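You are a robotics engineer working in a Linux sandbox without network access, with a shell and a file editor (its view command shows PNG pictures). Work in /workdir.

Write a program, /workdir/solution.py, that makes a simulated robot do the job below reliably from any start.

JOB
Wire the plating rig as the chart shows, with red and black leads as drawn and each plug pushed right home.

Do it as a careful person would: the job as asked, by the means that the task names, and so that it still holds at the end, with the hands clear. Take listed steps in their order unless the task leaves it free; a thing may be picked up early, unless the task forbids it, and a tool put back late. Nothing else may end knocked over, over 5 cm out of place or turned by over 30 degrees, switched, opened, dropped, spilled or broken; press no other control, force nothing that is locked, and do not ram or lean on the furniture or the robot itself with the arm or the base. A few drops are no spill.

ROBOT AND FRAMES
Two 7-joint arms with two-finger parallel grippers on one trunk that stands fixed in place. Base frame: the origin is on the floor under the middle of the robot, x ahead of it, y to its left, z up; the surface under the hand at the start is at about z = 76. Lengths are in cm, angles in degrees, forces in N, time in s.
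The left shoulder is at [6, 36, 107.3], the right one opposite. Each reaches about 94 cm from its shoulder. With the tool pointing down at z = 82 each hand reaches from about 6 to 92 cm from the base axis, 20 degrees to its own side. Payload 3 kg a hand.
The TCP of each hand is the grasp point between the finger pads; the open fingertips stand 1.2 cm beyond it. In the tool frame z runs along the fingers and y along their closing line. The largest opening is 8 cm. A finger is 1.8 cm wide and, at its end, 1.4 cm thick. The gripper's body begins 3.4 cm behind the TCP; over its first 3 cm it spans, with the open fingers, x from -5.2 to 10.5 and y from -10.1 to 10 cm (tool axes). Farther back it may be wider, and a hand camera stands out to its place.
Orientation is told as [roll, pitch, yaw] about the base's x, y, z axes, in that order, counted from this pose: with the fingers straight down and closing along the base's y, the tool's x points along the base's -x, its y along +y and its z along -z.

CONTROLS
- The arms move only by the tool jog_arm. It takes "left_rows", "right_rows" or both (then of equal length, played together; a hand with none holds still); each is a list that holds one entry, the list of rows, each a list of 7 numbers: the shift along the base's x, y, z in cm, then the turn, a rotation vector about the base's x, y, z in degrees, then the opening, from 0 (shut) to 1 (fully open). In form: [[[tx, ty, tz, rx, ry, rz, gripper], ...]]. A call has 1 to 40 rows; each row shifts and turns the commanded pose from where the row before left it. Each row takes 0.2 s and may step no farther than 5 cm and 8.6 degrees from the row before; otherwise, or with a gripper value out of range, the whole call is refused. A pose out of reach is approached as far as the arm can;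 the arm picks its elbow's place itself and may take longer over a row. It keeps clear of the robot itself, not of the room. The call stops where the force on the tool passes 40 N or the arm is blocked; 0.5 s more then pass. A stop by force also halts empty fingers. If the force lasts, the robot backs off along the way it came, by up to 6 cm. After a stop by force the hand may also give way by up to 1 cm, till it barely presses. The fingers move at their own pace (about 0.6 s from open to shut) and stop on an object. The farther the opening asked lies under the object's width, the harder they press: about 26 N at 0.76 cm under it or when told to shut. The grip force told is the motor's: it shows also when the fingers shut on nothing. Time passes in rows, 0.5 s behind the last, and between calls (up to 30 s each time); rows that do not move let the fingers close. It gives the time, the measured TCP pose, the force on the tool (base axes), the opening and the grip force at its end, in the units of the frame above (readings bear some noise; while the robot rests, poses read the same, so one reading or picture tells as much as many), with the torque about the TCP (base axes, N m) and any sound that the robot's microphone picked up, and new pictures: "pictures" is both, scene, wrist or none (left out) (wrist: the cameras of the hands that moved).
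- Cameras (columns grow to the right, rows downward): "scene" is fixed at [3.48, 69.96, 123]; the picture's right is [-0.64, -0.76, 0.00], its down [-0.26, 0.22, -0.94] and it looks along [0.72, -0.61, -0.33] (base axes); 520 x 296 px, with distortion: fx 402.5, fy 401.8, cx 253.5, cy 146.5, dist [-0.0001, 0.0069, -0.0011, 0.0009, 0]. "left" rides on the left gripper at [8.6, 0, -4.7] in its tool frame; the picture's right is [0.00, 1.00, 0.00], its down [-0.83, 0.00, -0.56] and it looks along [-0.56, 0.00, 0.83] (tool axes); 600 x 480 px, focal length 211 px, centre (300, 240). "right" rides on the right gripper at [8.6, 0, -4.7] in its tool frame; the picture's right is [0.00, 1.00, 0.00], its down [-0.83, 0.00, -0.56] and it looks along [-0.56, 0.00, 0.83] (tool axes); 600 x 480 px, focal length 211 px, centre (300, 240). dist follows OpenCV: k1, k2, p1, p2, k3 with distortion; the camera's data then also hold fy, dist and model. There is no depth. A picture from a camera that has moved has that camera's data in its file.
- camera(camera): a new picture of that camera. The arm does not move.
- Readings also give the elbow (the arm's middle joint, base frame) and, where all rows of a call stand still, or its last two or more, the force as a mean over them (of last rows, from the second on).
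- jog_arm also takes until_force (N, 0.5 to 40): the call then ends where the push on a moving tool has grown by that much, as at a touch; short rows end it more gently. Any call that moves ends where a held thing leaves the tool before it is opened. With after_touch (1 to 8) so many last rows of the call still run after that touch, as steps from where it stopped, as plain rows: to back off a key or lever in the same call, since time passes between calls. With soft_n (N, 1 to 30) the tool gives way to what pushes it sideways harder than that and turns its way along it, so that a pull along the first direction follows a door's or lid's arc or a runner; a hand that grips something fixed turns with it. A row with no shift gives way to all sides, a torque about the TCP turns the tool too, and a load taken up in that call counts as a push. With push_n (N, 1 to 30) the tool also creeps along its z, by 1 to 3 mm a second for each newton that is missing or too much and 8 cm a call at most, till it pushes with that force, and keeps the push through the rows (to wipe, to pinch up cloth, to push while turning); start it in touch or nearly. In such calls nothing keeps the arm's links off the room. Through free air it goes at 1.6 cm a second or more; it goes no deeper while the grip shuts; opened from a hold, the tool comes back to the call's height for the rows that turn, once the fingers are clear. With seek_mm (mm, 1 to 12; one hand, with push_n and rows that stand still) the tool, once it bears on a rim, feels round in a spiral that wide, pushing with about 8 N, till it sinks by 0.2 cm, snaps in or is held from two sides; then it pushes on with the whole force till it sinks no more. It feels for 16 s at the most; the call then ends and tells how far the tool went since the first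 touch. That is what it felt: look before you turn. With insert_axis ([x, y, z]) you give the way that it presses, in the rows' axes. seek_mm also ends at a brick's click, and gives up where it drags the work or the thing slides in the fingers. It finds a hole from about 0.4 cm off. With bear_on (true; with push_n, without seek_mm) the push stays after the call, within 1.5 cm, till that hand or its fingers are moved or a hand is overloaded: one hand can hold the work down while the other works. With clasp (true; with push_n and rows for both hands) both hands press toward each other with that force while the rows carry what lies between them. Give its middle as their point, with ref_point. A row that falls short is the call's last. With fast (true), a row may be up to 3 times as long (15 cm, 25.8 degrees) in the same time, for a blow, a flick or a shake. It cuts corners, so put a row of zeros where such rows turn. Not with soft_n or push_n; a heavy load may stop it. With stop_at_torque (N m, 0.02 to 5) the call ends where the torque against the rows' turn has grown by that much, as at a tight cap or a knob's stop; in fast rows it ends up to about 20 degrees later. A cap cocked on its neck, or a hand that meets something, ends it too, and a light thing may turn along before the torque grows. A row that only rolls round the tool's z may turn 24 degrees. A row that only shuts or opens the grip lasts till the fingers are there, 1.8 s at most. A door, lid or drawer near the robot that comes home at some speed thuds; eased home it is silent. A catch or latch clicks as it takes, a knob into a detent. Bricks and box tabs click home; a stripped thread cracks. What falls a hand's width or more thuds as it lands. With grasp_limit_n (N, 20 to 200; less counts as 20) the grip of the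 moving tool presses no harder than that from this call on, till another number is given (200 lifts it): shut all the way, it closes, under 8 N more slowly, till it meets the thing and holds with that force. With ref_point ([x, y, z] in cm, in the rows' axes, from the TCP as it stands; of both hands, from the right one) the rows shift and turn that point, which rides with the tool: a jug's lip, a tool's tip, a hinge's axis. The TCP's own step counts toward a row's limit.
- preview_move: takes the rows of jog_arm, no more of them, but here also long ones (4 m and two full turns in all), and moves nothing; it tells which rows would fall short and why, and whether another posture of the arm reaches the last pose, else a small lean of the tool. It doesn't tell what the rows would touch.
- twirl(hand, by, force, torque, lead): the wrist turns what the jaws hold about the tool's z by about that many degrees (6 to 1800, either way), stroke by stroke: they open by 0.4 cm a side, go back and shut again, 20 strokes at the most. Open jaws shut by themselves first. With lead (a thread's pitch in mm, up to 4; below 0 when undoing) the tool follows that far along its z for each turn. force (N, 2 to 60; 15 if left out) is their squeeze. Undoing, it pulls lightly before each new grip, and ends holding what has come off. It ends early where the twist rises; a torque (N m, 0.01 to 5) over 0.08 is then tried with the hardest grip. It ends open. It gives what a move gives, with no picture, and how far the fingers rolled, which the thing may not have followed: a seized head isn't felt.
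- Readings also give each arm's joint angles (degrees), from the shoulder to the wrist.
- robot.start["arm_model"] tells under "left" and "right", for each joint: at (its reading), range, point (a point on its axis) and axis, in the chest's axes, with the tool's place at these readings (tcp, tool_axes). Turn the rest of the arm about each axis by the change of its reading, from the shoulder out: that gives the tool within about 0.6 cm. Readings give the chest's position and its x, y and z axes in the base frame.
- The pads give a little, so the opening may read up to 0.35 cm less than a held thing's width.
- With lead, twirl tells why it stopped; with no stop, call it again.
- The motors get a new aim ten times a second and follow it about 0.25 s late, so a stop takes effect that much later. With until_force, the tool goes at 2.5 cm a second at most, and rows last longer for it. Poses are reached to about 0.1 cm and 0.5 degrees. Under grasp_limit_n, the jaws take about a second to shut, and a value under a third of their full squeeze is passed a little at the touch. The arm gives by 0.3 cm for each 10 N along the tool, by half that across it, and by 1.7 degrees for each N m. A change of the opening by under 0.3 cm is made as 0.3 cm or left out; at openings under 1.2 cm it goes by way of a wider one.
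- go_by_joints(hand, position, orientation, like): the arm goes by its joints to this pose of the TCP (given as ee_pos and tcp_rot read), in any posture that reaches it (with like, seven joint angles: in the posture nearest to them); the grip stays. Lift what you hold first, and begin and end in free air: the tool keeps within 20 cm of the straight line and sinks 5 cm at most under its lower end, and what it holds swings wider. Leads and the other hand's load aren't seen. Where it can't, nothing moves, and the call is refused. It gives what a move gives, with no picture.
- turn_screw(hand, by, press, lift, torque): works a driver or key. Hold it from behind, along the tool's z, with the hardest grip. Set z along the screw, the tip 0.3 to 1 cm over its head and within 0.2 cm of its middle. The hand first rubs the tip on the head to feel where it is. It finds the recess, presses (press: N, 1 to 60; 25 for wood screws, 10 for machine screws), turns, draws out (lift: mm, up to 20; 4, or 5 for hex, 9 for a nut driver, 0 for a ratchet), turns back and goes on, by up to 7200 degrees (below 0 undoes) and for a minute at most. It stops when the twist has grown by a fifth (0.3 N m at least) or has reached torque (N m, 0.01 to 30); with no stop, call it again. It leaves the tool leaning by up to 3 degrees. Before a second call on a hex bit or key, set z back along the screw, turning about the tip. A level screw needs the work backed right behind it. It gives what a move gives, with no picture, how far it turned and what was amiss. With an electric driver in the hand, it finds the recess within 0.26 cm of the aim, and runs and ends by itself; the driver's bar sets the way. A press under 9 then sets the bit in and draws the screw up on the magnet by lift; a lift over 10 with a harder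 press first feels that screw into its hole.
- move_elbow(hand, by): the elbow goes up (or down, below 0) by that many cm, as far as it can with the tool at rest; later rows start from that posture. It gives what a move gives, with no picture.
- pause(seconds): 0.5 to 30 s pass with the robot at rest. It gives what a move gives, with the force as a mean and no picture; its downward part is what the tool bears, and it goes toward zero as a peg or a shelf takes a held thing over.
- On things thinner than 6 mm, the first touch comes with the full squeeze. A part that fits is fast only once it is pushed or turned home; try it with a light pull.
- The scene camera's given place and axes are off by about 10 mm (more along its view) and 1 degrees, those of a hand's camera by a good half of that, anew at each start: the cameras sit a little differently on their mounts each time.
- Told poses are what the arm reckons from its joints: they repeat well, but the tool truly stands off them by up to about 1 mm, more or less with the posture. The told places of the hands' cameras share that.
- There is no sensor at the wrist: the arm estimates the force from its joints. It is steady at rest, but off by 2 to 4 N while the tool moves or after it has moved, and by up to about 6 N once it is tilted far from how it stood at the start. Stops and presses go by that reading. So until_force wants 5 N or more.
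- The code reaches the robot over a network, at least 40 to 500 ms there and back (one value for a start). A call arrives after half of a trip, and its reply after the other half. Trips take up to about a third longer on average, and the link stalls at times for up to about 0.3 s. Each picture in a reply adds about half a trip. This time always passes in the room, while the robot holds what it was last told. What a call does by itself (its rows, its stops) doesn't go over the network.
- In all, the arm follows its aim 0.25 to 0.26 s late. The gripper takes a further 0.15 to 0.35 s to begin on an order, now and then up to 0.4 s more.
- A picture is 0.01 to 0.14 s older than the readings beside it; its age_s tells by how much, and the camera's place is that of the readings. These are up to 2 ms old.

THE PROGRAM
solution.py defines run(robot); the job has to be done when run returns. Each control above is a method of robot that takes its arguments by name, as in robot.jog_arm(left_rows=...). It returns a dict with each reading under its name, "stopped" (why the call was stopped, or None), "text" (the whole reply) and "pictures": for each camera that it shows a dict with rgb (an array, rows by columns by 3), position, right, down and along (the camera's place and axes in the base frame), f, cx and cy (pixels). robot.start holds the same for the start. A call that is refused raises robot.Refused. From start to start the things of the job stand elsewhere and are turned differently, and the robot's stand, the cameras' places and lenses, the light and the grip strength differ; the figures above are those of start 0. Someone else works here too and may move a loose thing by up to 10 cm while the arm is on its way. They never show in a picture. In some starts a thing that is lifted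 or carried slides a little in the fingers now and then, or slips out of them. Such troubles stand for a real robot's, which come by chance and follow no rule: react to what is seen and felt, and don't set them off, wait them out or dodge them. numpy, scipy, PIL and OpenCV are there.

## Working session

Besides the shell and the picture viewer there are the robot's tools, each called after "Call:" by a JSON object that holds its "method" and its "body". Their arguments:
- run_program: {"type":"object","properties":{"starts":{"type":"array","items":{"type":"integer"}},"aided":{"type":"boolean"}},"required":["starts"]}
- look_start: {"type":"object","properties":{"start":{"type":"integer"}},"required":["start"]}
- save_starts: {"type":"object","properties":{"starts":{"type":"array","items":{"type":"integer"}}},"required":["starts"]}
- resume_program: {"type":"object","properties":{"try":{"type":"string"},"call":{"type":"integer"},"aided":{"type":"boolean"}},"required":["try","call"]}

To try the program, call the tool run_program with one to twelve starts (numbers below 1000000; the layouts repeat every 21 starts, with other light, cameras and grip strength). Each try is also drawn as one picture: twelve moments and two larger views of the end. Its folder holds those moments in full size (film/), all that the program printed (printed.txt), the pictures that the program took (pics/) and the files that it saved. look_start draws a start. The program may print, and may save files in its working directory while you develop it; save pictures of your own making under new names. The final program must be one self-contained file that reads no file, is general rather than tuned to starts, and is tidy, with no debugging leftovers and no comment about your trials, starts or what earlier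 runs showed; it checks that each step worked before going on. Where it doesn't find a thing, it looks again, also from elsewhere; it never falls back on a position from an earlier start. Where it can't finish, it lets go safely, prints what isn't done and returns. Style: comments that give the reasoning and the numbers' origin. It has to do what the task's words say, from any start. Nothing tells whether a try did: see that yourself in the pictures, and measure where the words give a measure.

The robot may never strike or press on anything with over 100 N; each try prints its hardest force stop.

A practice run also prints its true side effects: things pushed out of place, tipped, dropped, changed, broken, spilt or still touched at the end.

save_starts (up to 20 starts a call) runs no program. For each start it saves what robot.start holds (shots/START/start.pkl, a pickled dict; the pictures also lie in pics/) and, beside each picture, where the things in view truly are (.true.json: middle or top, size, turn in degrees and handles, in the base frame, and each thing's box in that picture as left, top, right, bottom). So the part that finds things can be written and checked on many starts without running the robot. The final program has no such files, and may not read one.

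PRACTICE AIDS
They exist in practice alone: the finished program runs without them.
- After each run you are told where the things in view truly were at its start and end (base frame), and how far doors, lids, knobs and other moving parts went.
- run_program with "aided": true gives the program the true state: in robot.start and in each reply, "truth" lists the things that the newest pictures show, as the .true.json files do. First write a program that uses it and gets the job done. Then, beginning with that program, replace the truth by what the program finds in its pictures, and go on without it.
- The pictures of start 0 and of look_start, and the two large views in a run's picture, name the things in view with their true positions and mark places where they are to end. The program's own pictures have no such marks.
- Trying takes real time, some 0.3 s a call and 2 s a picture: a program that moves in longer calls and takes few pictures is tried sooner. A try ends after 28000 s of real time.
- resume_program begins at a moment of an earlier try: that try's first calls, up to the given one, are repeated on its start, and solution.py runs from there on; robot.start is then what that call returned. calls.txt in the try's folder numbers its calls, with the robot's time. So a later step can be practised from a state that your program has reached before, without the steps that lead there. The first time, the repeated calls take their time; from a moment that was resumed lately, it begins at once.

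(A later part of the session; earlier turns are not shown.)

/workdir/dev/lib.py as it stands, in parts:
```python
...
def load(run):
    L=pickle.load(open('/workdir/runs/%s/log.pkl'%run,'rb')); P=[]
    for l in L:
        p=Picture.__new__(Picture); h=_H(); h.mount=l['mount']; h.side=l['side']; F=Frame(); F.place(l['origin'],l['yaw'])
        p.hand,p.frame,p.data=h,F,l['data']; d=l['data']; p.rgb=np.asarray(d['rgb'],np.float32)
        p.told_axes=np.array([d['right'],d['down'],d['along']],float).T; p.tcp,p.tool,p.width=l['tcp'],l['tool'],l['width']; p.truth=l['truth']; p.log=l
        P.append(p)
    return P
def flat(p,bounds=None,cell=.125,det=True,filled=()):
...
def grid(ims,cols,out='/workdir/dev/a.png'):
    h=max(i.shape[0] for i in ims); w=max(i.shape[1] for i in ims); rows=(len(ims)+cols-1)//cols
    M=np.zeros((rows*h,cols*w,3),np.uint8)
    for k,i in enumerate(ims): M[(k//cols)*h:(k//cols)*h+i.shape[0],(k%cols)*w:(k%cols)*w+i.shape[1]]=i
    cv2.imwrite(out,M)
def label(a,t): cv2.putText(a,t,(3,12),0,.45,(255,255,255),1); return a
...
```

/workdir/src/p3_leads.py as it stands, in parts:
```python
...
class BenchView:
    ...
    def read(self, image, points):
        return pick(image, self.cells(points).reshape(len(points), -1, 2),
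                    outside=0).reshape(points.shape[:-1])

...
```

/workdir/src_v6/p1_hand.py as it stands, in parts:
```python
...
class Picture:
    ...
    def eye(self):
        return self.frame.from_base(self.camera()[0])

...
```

Call:
{"method": "run_program", "body": {"starts": [6018,6039,6060,6081,6102,6123,6144,6165,6020,6016]}}

```text
start 6018: the program ran to its end; ended at 1043 s after 449 calls; force stops 0; side effects: none; picture: runs/040_start6018/film.png
truly, at the start (base frame, cm): red lead middle [62.3, 3.2, 76.3]; red plug middle [61.8, 23.4, 76.6], turned 1.0 degrees; red plug middle [62.2, -17.0, 76.7], turned 177.0 degrees; black lead middle [66.8, 9.4, 76.4]; black plug middle [67.6, 29.6, 76.6], turned -3.0 degrees; black plug middle [65.3, -10.8, 76.6], turned 177.0 degrees; red lead middle [67.6, -1.9, 76.3]; red plug middle [68.7, 18.3, 76.6], turned 177.0 degrees; red plug middle [66.6, -22.1, 76.6], turned -2.0 degrees; black lead middle [69.7, 6.0, 76.5]; black plug middle [70.9, 25.9, 76.6], turned 1.0 degrees; black plug middle [62.2, -12.1, 77.2], turned 146.0 degrees; red lead middle [72.7, -4.4, 76.3]; red plug middle [74.1, 15.7, 76.6], turned 176.0 degrees; red plug middle [71.5, -24.6, 76.6], turned -5.0 degrees; plating rig middle [82.8, 3.0, 81.1], turned -90.0 degrees
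truly, at the end (base frame, cm): red lead middle [67.0, 21.4, 77.9]; red plug middle [77.9, 18.3, 79.8], turned -99.0 degrees; black lead middle [67.8, 4.7, 77.9]; black plug middle [77.9, 13.6, 79.8], turned -89.0 degrees; black plug middle [78.1, -3.8, 79.8], turned -92.0 degrees; red lead middle [68.8, 17.9, 78.0]; red plug middle [77.8, 29.7, 79.8], turned -86.0 degrees; red plug middle [78.0, 6.4, 79.8], turned 96.0 degrees; black lead middle [67.6, -14.7, 78.0]; black plug middle [78.1, -8.4, 79.8], turned 90.0 degrees; black plug middle [78.2, -21.2, 79.8], turned 91.0 degrees; red lead middle [68.0, -7.6, 77.8]; red plug middle [78.0, 1.8, 79.8], turned -89.0 degrees; red plug middle [78.2, -16.6, 79.8], turned -92.0 degrees
truly, parts that move: caliper jaw slides from 0 (shut) to 130 (open) mm: -0 at the start, -0 to -0 on the way, -0 at the end; right wing nut turns from 0 (shut) to 1440 (open) degrees: -0 at the start, -0 to -0 on the way, -0 at the end
done: all five leads are plugged in as the chart shows
troubles 0 rakes 2 relays 2 snaps 10 thuds 0 untwist 2 edge ['0.00', '0.00', '0.00', '0.00'] repush 2

start 6039: the program ran to its end; ended at 903 s after 440 calls; force stops 0; side effects: none; picture: runs/040_start6039/film.png
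truly, at the start (base frame, cm): red lead middle [62.3, 3.2, 76.3]; red plug middle [61.8, 23.4, 76.6], turned 1.0 degrees; red plug middle [62.2, -17.0, 76.7], turned 177.0 degrees; black lead middle [66.8, 9.4, 76.4]; black plug middle [67.6, 29.6, 76.6], turned -3.0 degrees; black plug middle [65.3, -10.8, 76.6], turned 177.0 degrees; red lead middle [67.6, -1.9, 76.3]; red plug middle [68.7, 18.3, 76.6], turned 177.0 degrees; red plug middle [66.6, -22.1, 76.6], turned -2.0 degrees; black lead middle [69.7, 6.0, 76.5]; black plug middle [70.9, 25.9, 76.6], turned 1.0 degrees; black plug middle [62.2, -12.1, 77.2], turned 146.0 degrees; red lead middle [72.7, -4.4, 76.3]; red plug middle [74.1, 15.7, 76.6], turned 176.0 degrees; red plug middle [71.5, -24.6, 76.6], turned -5.0 degrees; wiring chart middle [94.2, 29.5, 89.6], turned -90.0 degrees
truly, at the end (base frame, cm): red lead middle [67.0, 21.6, 78.0]; red plug middle [77.8, 25.2, 79.8], turned -91.0 degrees; red plug middle [77.8, 18.3, 79.8], turned -115.0 degrees; black lead middle [67.3, -14.6, 77.9]; black plug middle [77.9, -8.3, 79.8], turned -87.0 degrees; black plug middle [77.9, -21.1, 79.8], turned 94.0 degrees; red lead middle [68.5, 17.9, 78.1]; red plug middle [77.7, 29.8, 79.8], turned -89.0 degrees; red plug middle [77.8, 6.5, 79.8], turned -91.0 degrees; black lead middle [67.7, 4.9, 77.9]; black plug middle [77.8, 13.7, 79.8], turned -86.0 degrees; black plug middle [77.8, -3.7, 79.8], turned 91.0 degrees; red lead middle [67.8, -7.5, 77.8]; red plug middle [77.8, 1.9, 79.8], turned -89.0 degrees; red plug middle [77.9, -16.5, 79.8], turned -92.0 degrees
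truly, parts that move: caliper jaw slides from 0 (shut) to 130 (open) mm: -0 at the start, -0 to -0 on the way, -0 at the end
done: all five leads are plugged in as the chart shows
troubles 0 rakes 2 relays 3 snaps 10 thuds 0 untwist 3 edge ['0.00', '0.00', '0.00', '0.00'] repush 0

start 6060: the program ran to its end; ended at 677 s after 402 calls; force stops 0; side effects: pl black3 a on the floor; pl black3 b on the floor; pl black4 a on the floor; pl black4 b on the floor; picture: runs/040_start6060/film.png
truly, at the start (base frame, cm): red lead middle [62.3, 3.2, 76.3]; red plug middle [61.8, 23.4, 76.6], turned 1.0 degrees; red plug middle [62.2, -17.0, 76.7], turned 177.0 degrees; black lead middle [66.8, 9.4, 76.4]; black plug middle [67.6, 29.6, 76.6], turned -3.0 degrees; black plug middle [65.3, -10.8, 76.6], turned 177.0 degrees; red lead middle [67.6, -1.9, 76.3]; red plug middle [68.7, 18.3, 76.6], turned 177.0 degrees; red plug middle [66.6, -22.1, 76.6], turned -2.0 degrees; black lead middle [69.7, 6.0, 76.5]; black plug middle [70.9, 25.9, 76.6], turned 1.0 degrees; black plug middle [62.2, -12.1, 77.2], turned 146.0 degrees; red lead middle [72.7, -4.4, 76.3]; red plug middle [74.1, 15.7, 76.6], turned 176.0 degrees; red plug middle [71.5, -24.6, 76.6], turned -5.0 degrees; wiring chart middle [94.2, 29.5, 89.6], turned -90.0 degrees
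truly, at the end (base frame, cm): red lead middle [75.7, 57.5, 76.3]; red plug middle [75.4, 37.3, 76.6], turned 1.0 degrees; black lead middle [47.5, 75.7, 0.5]; black plug middle [34.3, 60.8, 0.7], turned 118.0 degrees; black plug middle [61.2, 90.2, 0.7], turned -54.0 degrees; red lead middle [71.5, 62.1, 76.5]; red plug middle [71.6, 82.4, 76.7], turned -179.0 degrees; red plug middle [71.4, 41.9, 76.7], turned -3.0 degrees; black lead middle [59.4, 23.4, 0.4]; black plug middle [46.4, 13.3, 0.7], turned -73.0 degrees; black plug middle [52.6, 34.5, 0.7], turned -102.0 degrees; red lead middle [67.7, -7.5, 77.9]; red plug middle [77.8, 1.9, 79.8], turned -90.0 degrees; red plug middle [77.8, -16.5, 79.8], turned -93.0 degrees
truly, parts that move: caliper jaw slides from 0 (shut) to 130 (open) mm: -0 at the start, -0 to -0 on the way, -0 at the end; right wing nut turns from 0 (shut) to 1440 (open) degrees: -0 at the start, -0 to -0 on the way, -0 at the end
not done: no plug is right home in SWITCH BOX OUT, SWITCH BOX IN, POWER SUPPLY PLUS, POWER SUPPLY MINUS, AMMETER IN, RHEOSTAT OUT, RHEOSTAT IN, TANK CATHODE
troubles 48 rakes 2 relays 0 snaps 2 thuds 2 untwist 1 edge ['0.00', '0.00', '0.00'] repush 1

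start 6081: the program ran to its end; ended at 942 s after 452 calls; force stops 0; side effects: none; picture: runs/040_start6081/film.png
truly, at the start (base frame, cm): red lead middle [62.3, 3.2, 76.3]; red plug middle [61.8, 23.4, 76.6], turned 1.0 degrees; red plug middle [62.2, -17.0, 76.7], turned 177.0 degrees; black lead middle [66.8, 9.4, 76.4]; black plug middle [67.6, 29.6, 76.6], turned -3.0 degrees; black plug middle [65.3, -10.8, 76.6], turned 177.0 degrees; red lead middle [67.6, -1.9, 76.3]; red plug middle [68.7, 18.3, 76.6], turned 177.0 degrees; red plug middle [66.6, -22.1, 76.6], turned -2.0 degrees; black lead middle [69.7, 6.0, 76.5]; black plug middle [70.9, 25.9, 76.6], turned 1.0 degrees; black plug middle [62.2, -12.1, 77.2], turned 146.0 degrees; red lead middle [72.7, -4.4, 76.3]; red plug middle [74.1, 15.7, 76.6], turned 176.0 degrees; red plug middle [71.5, -24.6, 76.6], turned -5.0 degrees; plating rig middle [82.8, 3.0, 81.1], turned -90.0 degrees
truly, at the end (base frame, cm): red lead middle [67.0, 21.4, 78.0]; red plug middle [77.9, 18.3, 79.8], turned -91.0 degrees; black lead middle [67.7, 4.8, 77.9]; black plug middle [77.9, 13.7, 79.8], turned -89.0 degrees; black plug middle [77.9, -3.7, 79.8], turned -93.0 degrees; red lead middle [68.7, 18.0, 78.1]; red plug middle [77.9, 6.5, 79.8], turned 109.0 degrees; black lead middle [67.3, -14.8, 77.9]; black plug middle [77.9, -8.3, 79.8], turned -87.0 degrees; black plug middle [77.9, -21.1, 79.8], turned 96.0 degrees; red lead middle [67.9, -7.5, 77.8]; red plug middle [77.9, 1.9, 79.8], turned -89.0 degrees; red plug middle [77.9, -16.5, 79.8], turned -97.0 degrees
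truly, parts that move: caliper jaw slides from 0 (shut) to 130 (open) mm: -0 at the start, -0 to -0 on the way, -0 at the end
done: all five leads are plugged in as the chart shows
troubles 0 rakes 3 relays 2 snaps 10 thuds 0 untwist 4 edge ['0.00', '0.00', '0.00', '0.00'] repush 1

start 6102: the program ran to its end; ended at 1119 s after 468 calls; force stops 0; side effects: none; picture: runs/040_start6102/film.png
truly, at the start (base frame, cm): red lead middle [62.3, 3.2, 76.3]; red plug middle [61.8, 23.4, 76.6], turned 1.0 degrees; red plug middle [62.2, -17.0, 76.7], turned 177.0 degrees; black lead middle [66.8, 9.4, 76.4]; black plug middle [67.6, 29.6, 76.6], turned -3.0 degrees; black plug middle [65.3, -10.8, 76.6], turned 177.0 degrees; red lead middle [67.6, -1.9, 76.3]; red plug middle [68.7, 18.3, 76.6], turned 177.0 degrees; red plug middle [66.6, -22.1, 76.6], turned -2.0 degrees; black lead middle [69.7, 6.0, 76.5]; black plug middle [70.9, 25.9, 76.6], turned 1.0 degrees; black plug middle [62.2, -12.1, 77.2], turned 146.0 degrees; red lead middle [72.7, -4.4, 76.3]; red plug middle [74.1, 15.7, 76.6], turned 176.0 degrees; red plug middle [71.5, -24.6, 76.6], turned -5.0 degrees
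truly, at the end (base frame, cm): red lead middle [67.8, 21.3, 78.0]; red plug middle [78.7, 25.0, 79.8], turned -89.0 degrees; red plug middle [78.7, 18.1, 79.8], turned -102.0 degrees; black lead middle [68.7, 4.7, 77.8]; black plug middle [78.8, 13.5, 79.8], turned -88.0 degrees; black plug middle [79.0, -3.9, 79.8], turned 94.0 degrees; red lead middle [69.6, 17.8, 78.0]; red plug middle [78.6, 29.6, 79.8], turned -88.0 degrees; red plug middle [78.9, 6.3, 79.8], turned 96.0 degrees; black lead middle [68.5, -15.3, 78.2]; black plug middle [79.1, -8.5, 79.8], turned -90.0 degrees; black plug middle [79.2, -21.3, 79.8], turned -89.0 degrees; red lead middle [69.0, -7.8, 77.9]; red plug middle [79.0, 1.7, 79.8], turned -89.0 degrees; red plug middle [79.2, -16.7, 79.8], turned -91.0 degrees
truly, parts that move: caliper jaw slides from 0 (shut) to 130 (open) mm: -0 at the start, -0 to -0 on the way, -0 at the end
done: all five leads are plugged in as the chart shows
troubles 0 rakes 3 relays 1 snaps 10 thuds 0 untwist 4 edge ['0.00', '0.00', '0.00', '0.00'] repush 3

start 6123: the program ran to its end; ended at 1008 s after 494 calls; force stops 0; side effects: none; picture: runs/040_start6123/film.png
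truly, at the start (base frame, cm): red lead middle [62.3, 3.2, 76.3]; red plug middle [61.8, 23.4, 76.6], turned 1.0 degrees; red plug middle [62.2, -17.0, 76.7], turned 177.0 degrees; black lead middle [66.8, 9.4, 76.4]; black plug middle [67.6, 29.6, 76.6], turned -3.0 degrees; black plug middle [65.3, -10.8, 76.6], turned 177.0 degrees; red lead middle [67.6, -1.9, 76.3]; red plug middle [68.7, 18.3, 76.6], turned 177.0 degrees; red plug middle [66.6, -22.1, 76.6], turned -2.0 degrees; black lead middle [69.7, 6.0, 76.5]; black plug middle [70.9, 25.9, 76.6], turned 1.0 degrees; black plug middle [62.2, -12.1, 77.2], turned 146.0 degrees; red lead middle [72.7, -4.4, 76.3]; red plug middle [74.1, 15.7, 76.6], turned 176.0 degrees; red plug middle [71.5, -24.6, 76.6], turned -5.0 degrees; plating rig middle [82.8, 3.0, 81.1], turned -90.0 degrees
truly, at the end (base frame, cm): red lead middle [67.0, 21.4, 77.9]; red plug middle [77.8, 25.2, 79.8], turned -87.0 degrees; red plug middle [77.8, 18.3, 79.8], turned -95.0 degrees; black lead middle [67.4, -14.5, 78.0]; black plug middle [77.9, -8.3, 79.8], turned 90.0 degrees; black plug middle [77.9, -21.1, 79.8], turned 90.0 degrees; red lead middle [68.7, 18.0, 78.0]; red plug middle [77.8, 29.8, 79.8], turned -88.0 degrees; red plug middle [77.9, 6.5, 79.8], turned 94.0 degrees; black lead middle [67.7, 4.9, 77.9]; black plug middle [77.8, 13.7, 79.8], turned -88.0 degrees; black plug middle [77.9, -3.7, 79.8], turned 92.0 degrees; red lead middle [67.8, -7.5, 77.8]; red plug middle [77.9, 1.9, 79.8], turned -88.0 degrees; red plug middle [77.9, -16.5, 79.8], turned 93.0 degrees
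truly, parts that move: caliper jaw slides from 0 (shut) to 130 (open) mm: -0 at the start, -0 to -0 on the way, -0 at the end; right wing nut turns from 0 (shut) to 1440 (open) degrees: -0 at the start, -0 to -0 on the way, -0 at the end
done: all five leads are plugged in as the chart shows
troubles 0 rakes 3 relays 3 snaps 10 thuds 0 untwist 2 edge ['0.00', '0.00', '0.00', '0.00'] repush 3

start 6144: the program ran to its end; ended at 942 s after 458 calls; force stops 0; side effects: none; picture: runs/040_start6144/film.png
truly, at the start (base frame, cm): red lead middle [62.3, 3.2, 76.3]; red plug middle [61.8, 23.4, 76.6], turned 1.0 degrees; red plug middle [62.2, -17.0, 76.7], turned 177.0 degrees; black lead middle [66.8, 9.4, 76.4]; black plug middle [67.6, 29.6, 76.6], turned -3.0 degrees; black plug middle [65.3, -10.8, 76.6], turned 177.0 degrees; red lead middle [67.6, -1.9, 76.3]; red plug middle [68.7, 18.3, 76.6], turned 177.0 degrees; red plug middle [66.6, -22.1, 76.6], turned -2.0 degrees; black lead middle [69.7, 6.0, 76.5]; black plug middle [70.9, 25.9, 76.6], turned 1.0 degrees; black plug middle [62.2, -12.1, 77.2], turned 146.0 degrees; red lead middle [72.7, -4.4, 76.3]; red plug middle [74.1, 15.7, 76.6], turned 176.0 degrees; red plug middle [71.5, -24.6, 76.6], turned -5.0 degrees; caliper jaw middle [86.1, -34.3, 77.0], slid to -0.0 (shut 0.0, open 13.0)
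truly, at the end (base frame, cm): red lead middle [66.9, 21.5, 78.0]; red plug middle [77.8, 25.2, 79.8], turned -94.0 degrees; red plug middle [77.8, 18.3, 79.8], turned 90.0 degrees; black lead middle [67.3, -14.8, 77.9]; black plug middle [77.9, -8.3, 79.8], turned -89.0 degrees; black plug middle [77.9, -21.1, 79.8], turned 171.0 degrees; red lead middle [68.6, 18.0, 78.1]; red plug middle [77.8, 29.8, 79.8], turned -89.0 degrees; red plug middle [77.8, 6.5, 79.8], turned -98.0 degrees; black lead middle [67.6, 4.9, 77.9]; black plug middle [77.8, 13.7, 79.8], turned -89.0 degrees; black plug middle [77.9, -3.7, 79.8], turned -93.0 degrees; red lead middle [67.8, -7.5, 77.8]; red plug middle [77.8, 1.9, 79.8], turned -89.0 degrees; red plug middle [77.9, -16.5, 79.8], turned -92.0 degrees
truly, parts that move: caliper jaw slides from 0 (shut) to 130 (open) mm: -0 at the start, -0 to -0 on the way, -0 at the end; left wing nut turns from 0 (shut) to 1440 (open) degrees: -0 at the start, -0 to -0 on the way, -0 at the end; right wing nut turns from 0 (shut) to 1440 (open) degrees: -0 at the start, -0 to -0 on the way, -0 at the end; washer on the stud slides from 0 (shut) to 7 (open) mm: 0 at the start, 0 to 0 on the way, 0 at the end
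done: all five leads are plugged in as the chart shows
troubles 0 rakes 3 relays 3 snaps 10 thuds 0 untwist 2 edge ['0.00', '0.00', '0.00', '0.00'] repush 1

start 6165: the program ran to its end; ended at 725 s after 391 calls; force stops 0; side effects: pl black3 a on the floor; pl black3 b on the floor; pl black4 a on the floor; pl black4 b on the floor; picture: runs/040_start6165/film.png
truly, at the start (base frame, cm): red lead middle [62.3, 3.2, 76.3]; red plug middle [61.8, 23.4, 76.6], turned 1.0 degrees; red plug middle [62.2, -17.0, 76.7], turned 177.0 degrees; black lead middle [66.8, 9.4, 76.4]; black plug middle [67.6, 29.6, 76.6], turned -3.0 degrees; black plug middle [65.3, -10.8, 76.6], turned 177.0 degrees; red lead middle [67.6, -1.9, 76.3]; red plug middle [68.7, 18.3, 76.6], turned 177.0 degrees; red plug middle [66.6, -22.1, 76.6], turned -2.0 degrees; black lead middle [69.7, 6.0, 76.5]; black plug middle [70.9, 25.9, 76.6], turned 1.0 degrees; black plug middle [62.2, -12.1, 77.2], turned 146.0 degrees; red lead middle [72.7, -4.4, 76.3]; red plug middle [74.1, 15.7, 76.6], turned 176.0 degrees; red plug middle [71.5, -24.6, 76.6], turned -5.0 degrees; caliper jaw middle [86.1, -34.3, 77.0], slid to -0.0 (shut 0.0, open 13.0)
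truly, at the end (base frame, cm): red lead middle [75.4, 57.5, 76.3]; red plug middle [75.3, 77.7, 76.7], turned -178.0 degrees; red plug middle [75.5, 37.3, 76.6], turned 1.0 degrees; black lead middle [62.3, 82.3, 0.5]; black plug middle [48.0, 80.6, 0.7], turned 49.0 degrees; black plug middle [59.7, 95.4, 0.7], turned 57.0 degrees; red lead middle [71.6, 62.5, 76.3]; red plug middle [71.7, 82.7, 76.7], turned 178.0 degrees; red plug middle [71.2, 42.3, 76.7], turned 3.0 degrees; black lead middle [62.7, 20.2, 0.4]; black plug middle [44.0, 17.5, 0.7], turned 83.0 degrees; black plug middle [76.6, 33.0, 0.7], turned -28.0 degrees; red lead middle [67.7, -7.5, 77.9]; red plug middle [77.7, 1.9, 79.8], turned -90.0 degrees; red plug middle [77.8, -16.5, 79.8], turned -92.0 degrees
truly, parts that move: caliper jaw slides from 0 (shut) to 130 (open) mm: -0 at the start, -0 to -0 on the way, -0 at the end
not done: no plug is right home in SWITCH BOX OUT, SWITCH BOX IN, POWER SUPPLY PLUS, POWER SUPPLY MINUS, AMMETER IN, RHEOSTAT OUT, RHEOSTAT IN, TANK CATHODE
troubles 48 rakes 2 relays 0 snaps 2 thuds 3 untwist 2 edge ['0.00', '0.00', '0.00'] repush 0

start 6020: the program ran to its end; ended at 928 s after 439 calls; force stops 0; side effects: none; picture: runs/040_start6020/film.png
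truly, at the start (base frame, cm): red lead middle [65.3, 1.4, 76.5]; red plug middle [76.6, 16.6, 76.8], turned 130.0 degrees; red plug middle [62.6, -17.9, 76.6], turned -2.0 degrees; black lead middle [64.4, 16.9, 76.3]; black plug middle [62.6, 37.0, 76.6], turned -177.0 degrees; black plug middle [63.9, -3.1, 76.6], turned -12.0 degrees; red lead middle [67.2, -0.5, 76.3]; red plug middle [68.5, 19.7, 76.6], turned 175.0 degrees; red plug middle [65.8, -20.6, 76.6], turned -3.0 degrees; black lead middle [73.5, 11.8, 76.3]; black plug middle [76.2, 31.7, 76.6], turned 178.0 degrees; black plug middle [72.8, -8.1, 76.6], turned 149.0 degrees; red lead middle [74.5, 4.0, 76.3]; red plug middle [74.3, 24.2, 76.7], turned -165.0 degrees; red plug middle [74.6, -16.2, 76.6], turned 1.0 degrees; caliper jaw middle [86.1, -29.3, 77.0], slid to -0.0 (shut 0.0, open 13.0)
truly, at the end (base frame, cm): red lead middle [68.7, 23.0, 78.1]; red plug middle [78.0, 34.8, 79.8], turned -87.0 degrees; red plug middle [77.9, 11.5, 79.8], turned 91.0 degrees; black lead middle [67.7, 9.9, 77.9]; black plug middle [77.9, 18.7, 79.8], turned -88.0 degrees; black plug middle [77.9, 1.3, 79.8], turned 93.0 degrees; red lead middle [67.0, 26.6, 78.2]; red plug middle [78.0, 30.2, 79.8], turned -92.0 degrees; red plug middle [77.9, 23.3, 79.8], turned -90.0 degrees; black lead middle [67.1, -9.7, 77.9]; black plug middle [77.8, -3.3, 79.8], turned -90.0 degrees; black plug middle [77.8, -16.1, 79.8], turned -91.0 degrees; red lead middle [67.7, -2.4, 78.1]; red plug middle [77.9, 6.9, 79.8], turned -88.0 degrees; red plug middle [77.8, -11.5, 79.8], turned 92.0 degrees
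truly, parts that move: caliper jaw slides from 0 (shut) to 130 (open) mm: -0 at the start, -0 to -0 on the way, -0 at the end; right wing nut turns from 0 (shut) to 1440 (open) degrees: -0 at the start, -0 to -0 on the way, -0 at the end; washer on the stud slides from 0 (shut) to 7 (open) mm: 0 at the start, 0 to 0 on the way, 0 at the end; left wing nut turns from 0 (shut) to 1440 (open) degrees: -0 at the start, -0 to -0 on the way, -0 at the end
done: all five leads are plugged in as the chart shows
troubles 0 rakes 4 relays 1 snaps 10 thuds 0 untwist 2 edge ['0.00', '0.00', '0.00', '0.00'] repush 1

start 6016: the program ran to its end; ended at 907 s after 416 calls; force stops 0; side effects: none; picture: runs/040_start6016/film.png
truly, at the start (base frame, cm): red lead middle [68.8, -9.6, 76.4]; red plug middle [62.8, 9.6, 76.6], turned -164.0 degrees; red plug middle [70.5, -29.4, 76.6], turned -7.0 degrees; black lead middle [65.0, 12.4, 76.5]; black plug middle [66.3, 32.6, 76.6], turned 180.0 degrees; black plug middle [62.3, -7.6, 76.6], turned -14.0 degrees; red lead middle [67.8, 3.7, 76.3]; red plug middle [68.0, 23.8, 76.6], turned 178.0 degrees; red plug middle [64.3, -16.0, 76.6], turned -19.0 degrees; black lead middle [75.4, 6.6, 76.3]; black plug middle [74.3, 26.8, 76.6], turned -174.0 degrees; black plug middle [76.7, -13.5, 76.6], turned 6.0 degrees; red lead middle [72.2, -2.0, 76.4]; red plug middle [62.8, 15.2, 76.7], turned -131.0 degrees; red plug middle [75.9, -21.6, 76.6], turned 5.0 degrees; caliper jaw middle [86.1, -34.3, 77.0], slid to -0.0 (shut 0.0, open 13.0)
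truly, at the end (base frame, cm): red lead middle [68.6, 18.0, 77.9]; red plug middle [77.7, 29.8, 79.8], turned -89.0 degrees; red plug middle [77.7, 6.5, 79.8], turned 103.0 degrees; black lead middle [67.6, 4.7, 77.8]; black plug middle [77.7, 13.7, 79.8], turned 89.0 degrees; black plug middle [77.7, -3.7, 79.8], turned 90.0 degrees; red lead middle [67.7, -7.6, 78.0]; red plug middle [77.7, 1.9, 79.8], turned -88.0 degrees; red plug middle [77.7, -16.5, 79.8], turned 92.0 degrees; black lead middle [67.1, -14.8, 77.9]; black plug middle [77.7, -8.3, 79.8], turned -87.0 degrees; black plug middle [77.7, -21.1, 79.8], turned 92.0 degrees; red lead middle [66.9, 21.2, 78.0]; red plug middle [77.7, 25.2, 79.8], turned -91.0 degrees; red plug middle [77.7, 18.3, 79.8], turned -102.0 degrees
truly, parts that move: caliper jaw slides from 0 (shut) to 130 (open) mm: -0 at the start, -0 to -0 on the way, -0 at the end
done: all five leads are plugged in as the chart shows
troubles 0 rakes 1 relays 2 snaps 10 thuds 0 untwist 2 edge ['0.00', '0.00', '0.00', '0.00'] repush 0
```

```bash
cd /workdir && for s in 6060 6165; do echo $s; grep -nE "^## (taking|raking|towing|edge|plugs)|thud|^look" runs/040_start$s/trace.txt | sed -n '9,36p' | cut -c1-170; done
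python3 - <<'E'
exec(open('/workdir/dev/lib.py').read())
ims=[]
for s in (6060,6165):
    P=load('040_start%d'%s); n=0
    for k,p in enumerate(P):
        if k>7 and 95<p.tcp[2]<105 and abs(p.eye[1]-14)<3 and n<3:
            im,v=flat(p,((-24,1),(-26,40)),.1,False); ims.append(label(im,'%d #%d'%(s,k))); n+=1
grid([ims[i] for i in (0,3,1,4,2,5)],2)
E
```

```text
6060
32:look left #8
34:look left #9
35:## plugs: r(-4.9,12.6) 86 s1.53 c1.00 L, r(-10.3,15.3) 86 s1.50 c1.00 U L, r(-17.2,20.3) 92 s1.55 c0.00 L, b(-8.1,22.8) 90 s1.54 c0.00 L, b(-11.4,26.4) 86 s1.57 c0.00 
36:## taking r(-17.2,20.3) 92 s1.55 c0.00 left lean 0 back 1 skew 0
38:look left #10
44:## towing to [ -3.6  75.2   2.4 -90.  -20. ]
48:look left #11
49:## edge red 0.00
57:look left #12
58:## taking r(-9.4,36.1) -100 s1.50 c0.10 left lean 0 back 0 skew 0
60:look left #13
72:look left #14
74:look left #15
75:## plugs: r(-4.9,12.6) 86 s1.55 c1.00 U L, r(-10.2,15.3) 86 s1.54 c1.00 U L, b(-7.5,23.1) 94 s1.54 c0.00 L, b(-10.9,26.5) 88 s1.57 c0.01 L, r(-3.6,34.4) -90 s1.48 c0.1
76:## taking b(-10.9,26.5) 88 s1.57 c0.01 left lean 0 back 1 skew 0
78:look left #16
84:## towing to [-15.   85.7   1.7 -90.    0. ]
88:look left #17
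89:## edge black 0.00
90:left n40 {} -> [-15.1, 60.73, 33.22, -89.85, 0.1] w1.15 F[-0.9, 0.0, -0.9] t150.9  ['thud, thud, thud'] J[-29, 16, 4, 95, -1, 70, -115]
95:left n3 {} -> [-15.04, 85.7, 12.42, -89.85, -0.0] w2.64 F[-0.8, -1.8, 0.8] t163.7  ['thud, thud'] J[-44, 57, 2, 58, -2, 65, -131]
97:look left #18
99:look left #19
101:look left #20
102:## plugs: r(-4.9,12.7) 86 s1.56 c0.20 L, r(-17.7,14.2) 118 s1.54 c0.06 L, r(-3.6,34.4) -90 s1.52 c0.13, r(-3.6,74.9) 100 s1.51 c0.37 L
103:## taking r(-17.7,14.2) 118 s1.54 c0.06 left lean 0 back 1 skew 0
105:look left #21
111:## towing to [ -7.4  78.7   2.4 -90.  -20. ]
6165
32:look left #8
34:look left #9
35:## plugs: r(-4.9,12.6) 86 s1.57 c1.00 L, r(-10.2,15.3) 88 s1.52 c1.00 U L, r(-17.1,20.4) 92 s1.59 c0.00 L, b(-8.1,22.7) 90 s1.54 c0.00 L, b(-11.3,26.4) 86 s1.52 c0.00 
36:## taking r(-17.1,20.4) 92 s1.59 c0.00 left lean 0 back 1 skew 0
38:look left #10
44:## towing to [ -3.6  75.2   2.4 -90.  -20. ]
48:look left #11
49:## edge red 0.00
57:look left #12
58:## taking r(-9.8,36.3) -102 s1.57 c0.22 left lean 0 back 0 skew 0
60:look left #13
72:look left #14
74:look left #15
75:## plugs: r(-10.2,15.1) 86 s1.58 c1.00 U L, r(-4.9,12.7) 86 s1.54 c1.00 L, b(-7.6,22.9) 92 s1.55 c0.00 L, r(-3.5,34.4) -90 s1.50 c0.26, b(-10.8,26.4) 86 s1.53 c0.14 L,
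76:## taking b(-10.8,26.4) 86 s1.53 c0.14 left lean 0 back 1 skew 0
78:look left #16
84:## towing to [-15.   85.7   1.7 -90.    0. ]
88:look left #17
89:## edge black 0.00
90:left n40 {} -> [-14.83, 60.69, 33.24, -90.11, 0.2] w1.15 F[-0.3, 0.3, -0.8] t159.7  ['thud, thud'] J[-28, 16, 2, 93, -1, 70, -115]
95:left n3 {} -> [-15.07, 85.68, 12.5, -89.61, -0.0] w2.56 F[-1.3, 1.0, -1.2] t173.1  ['thud, thud'] J[-42, 58, 0, 56, 0, 66, -132]
96:left n12 {} -> [-6.95, 40.04, 21.98, -0.01, -0.2] w2.56 F[-1.1, 0.9, -0.6] t176.2  ['thud'] J[1, 26, -8, 97, 4, 58, -8]
97:look left #18
99:look left #19
101:look left #20
102:## plugs: r(-17.9,14.1) 118 s1.57 c0.00 L, r(-4.8,12.6) 86 s1.51 c0.18 L, r(-3.5,34.4) -90 s1.51 c0.19, r(-3.7,74.6) 94 s1.54 c0.28 L
103:## taking r(-17.9,14.1) 118 s1.57 c0.00 left lean 0 back 1 skew 0
105:look left #21
```

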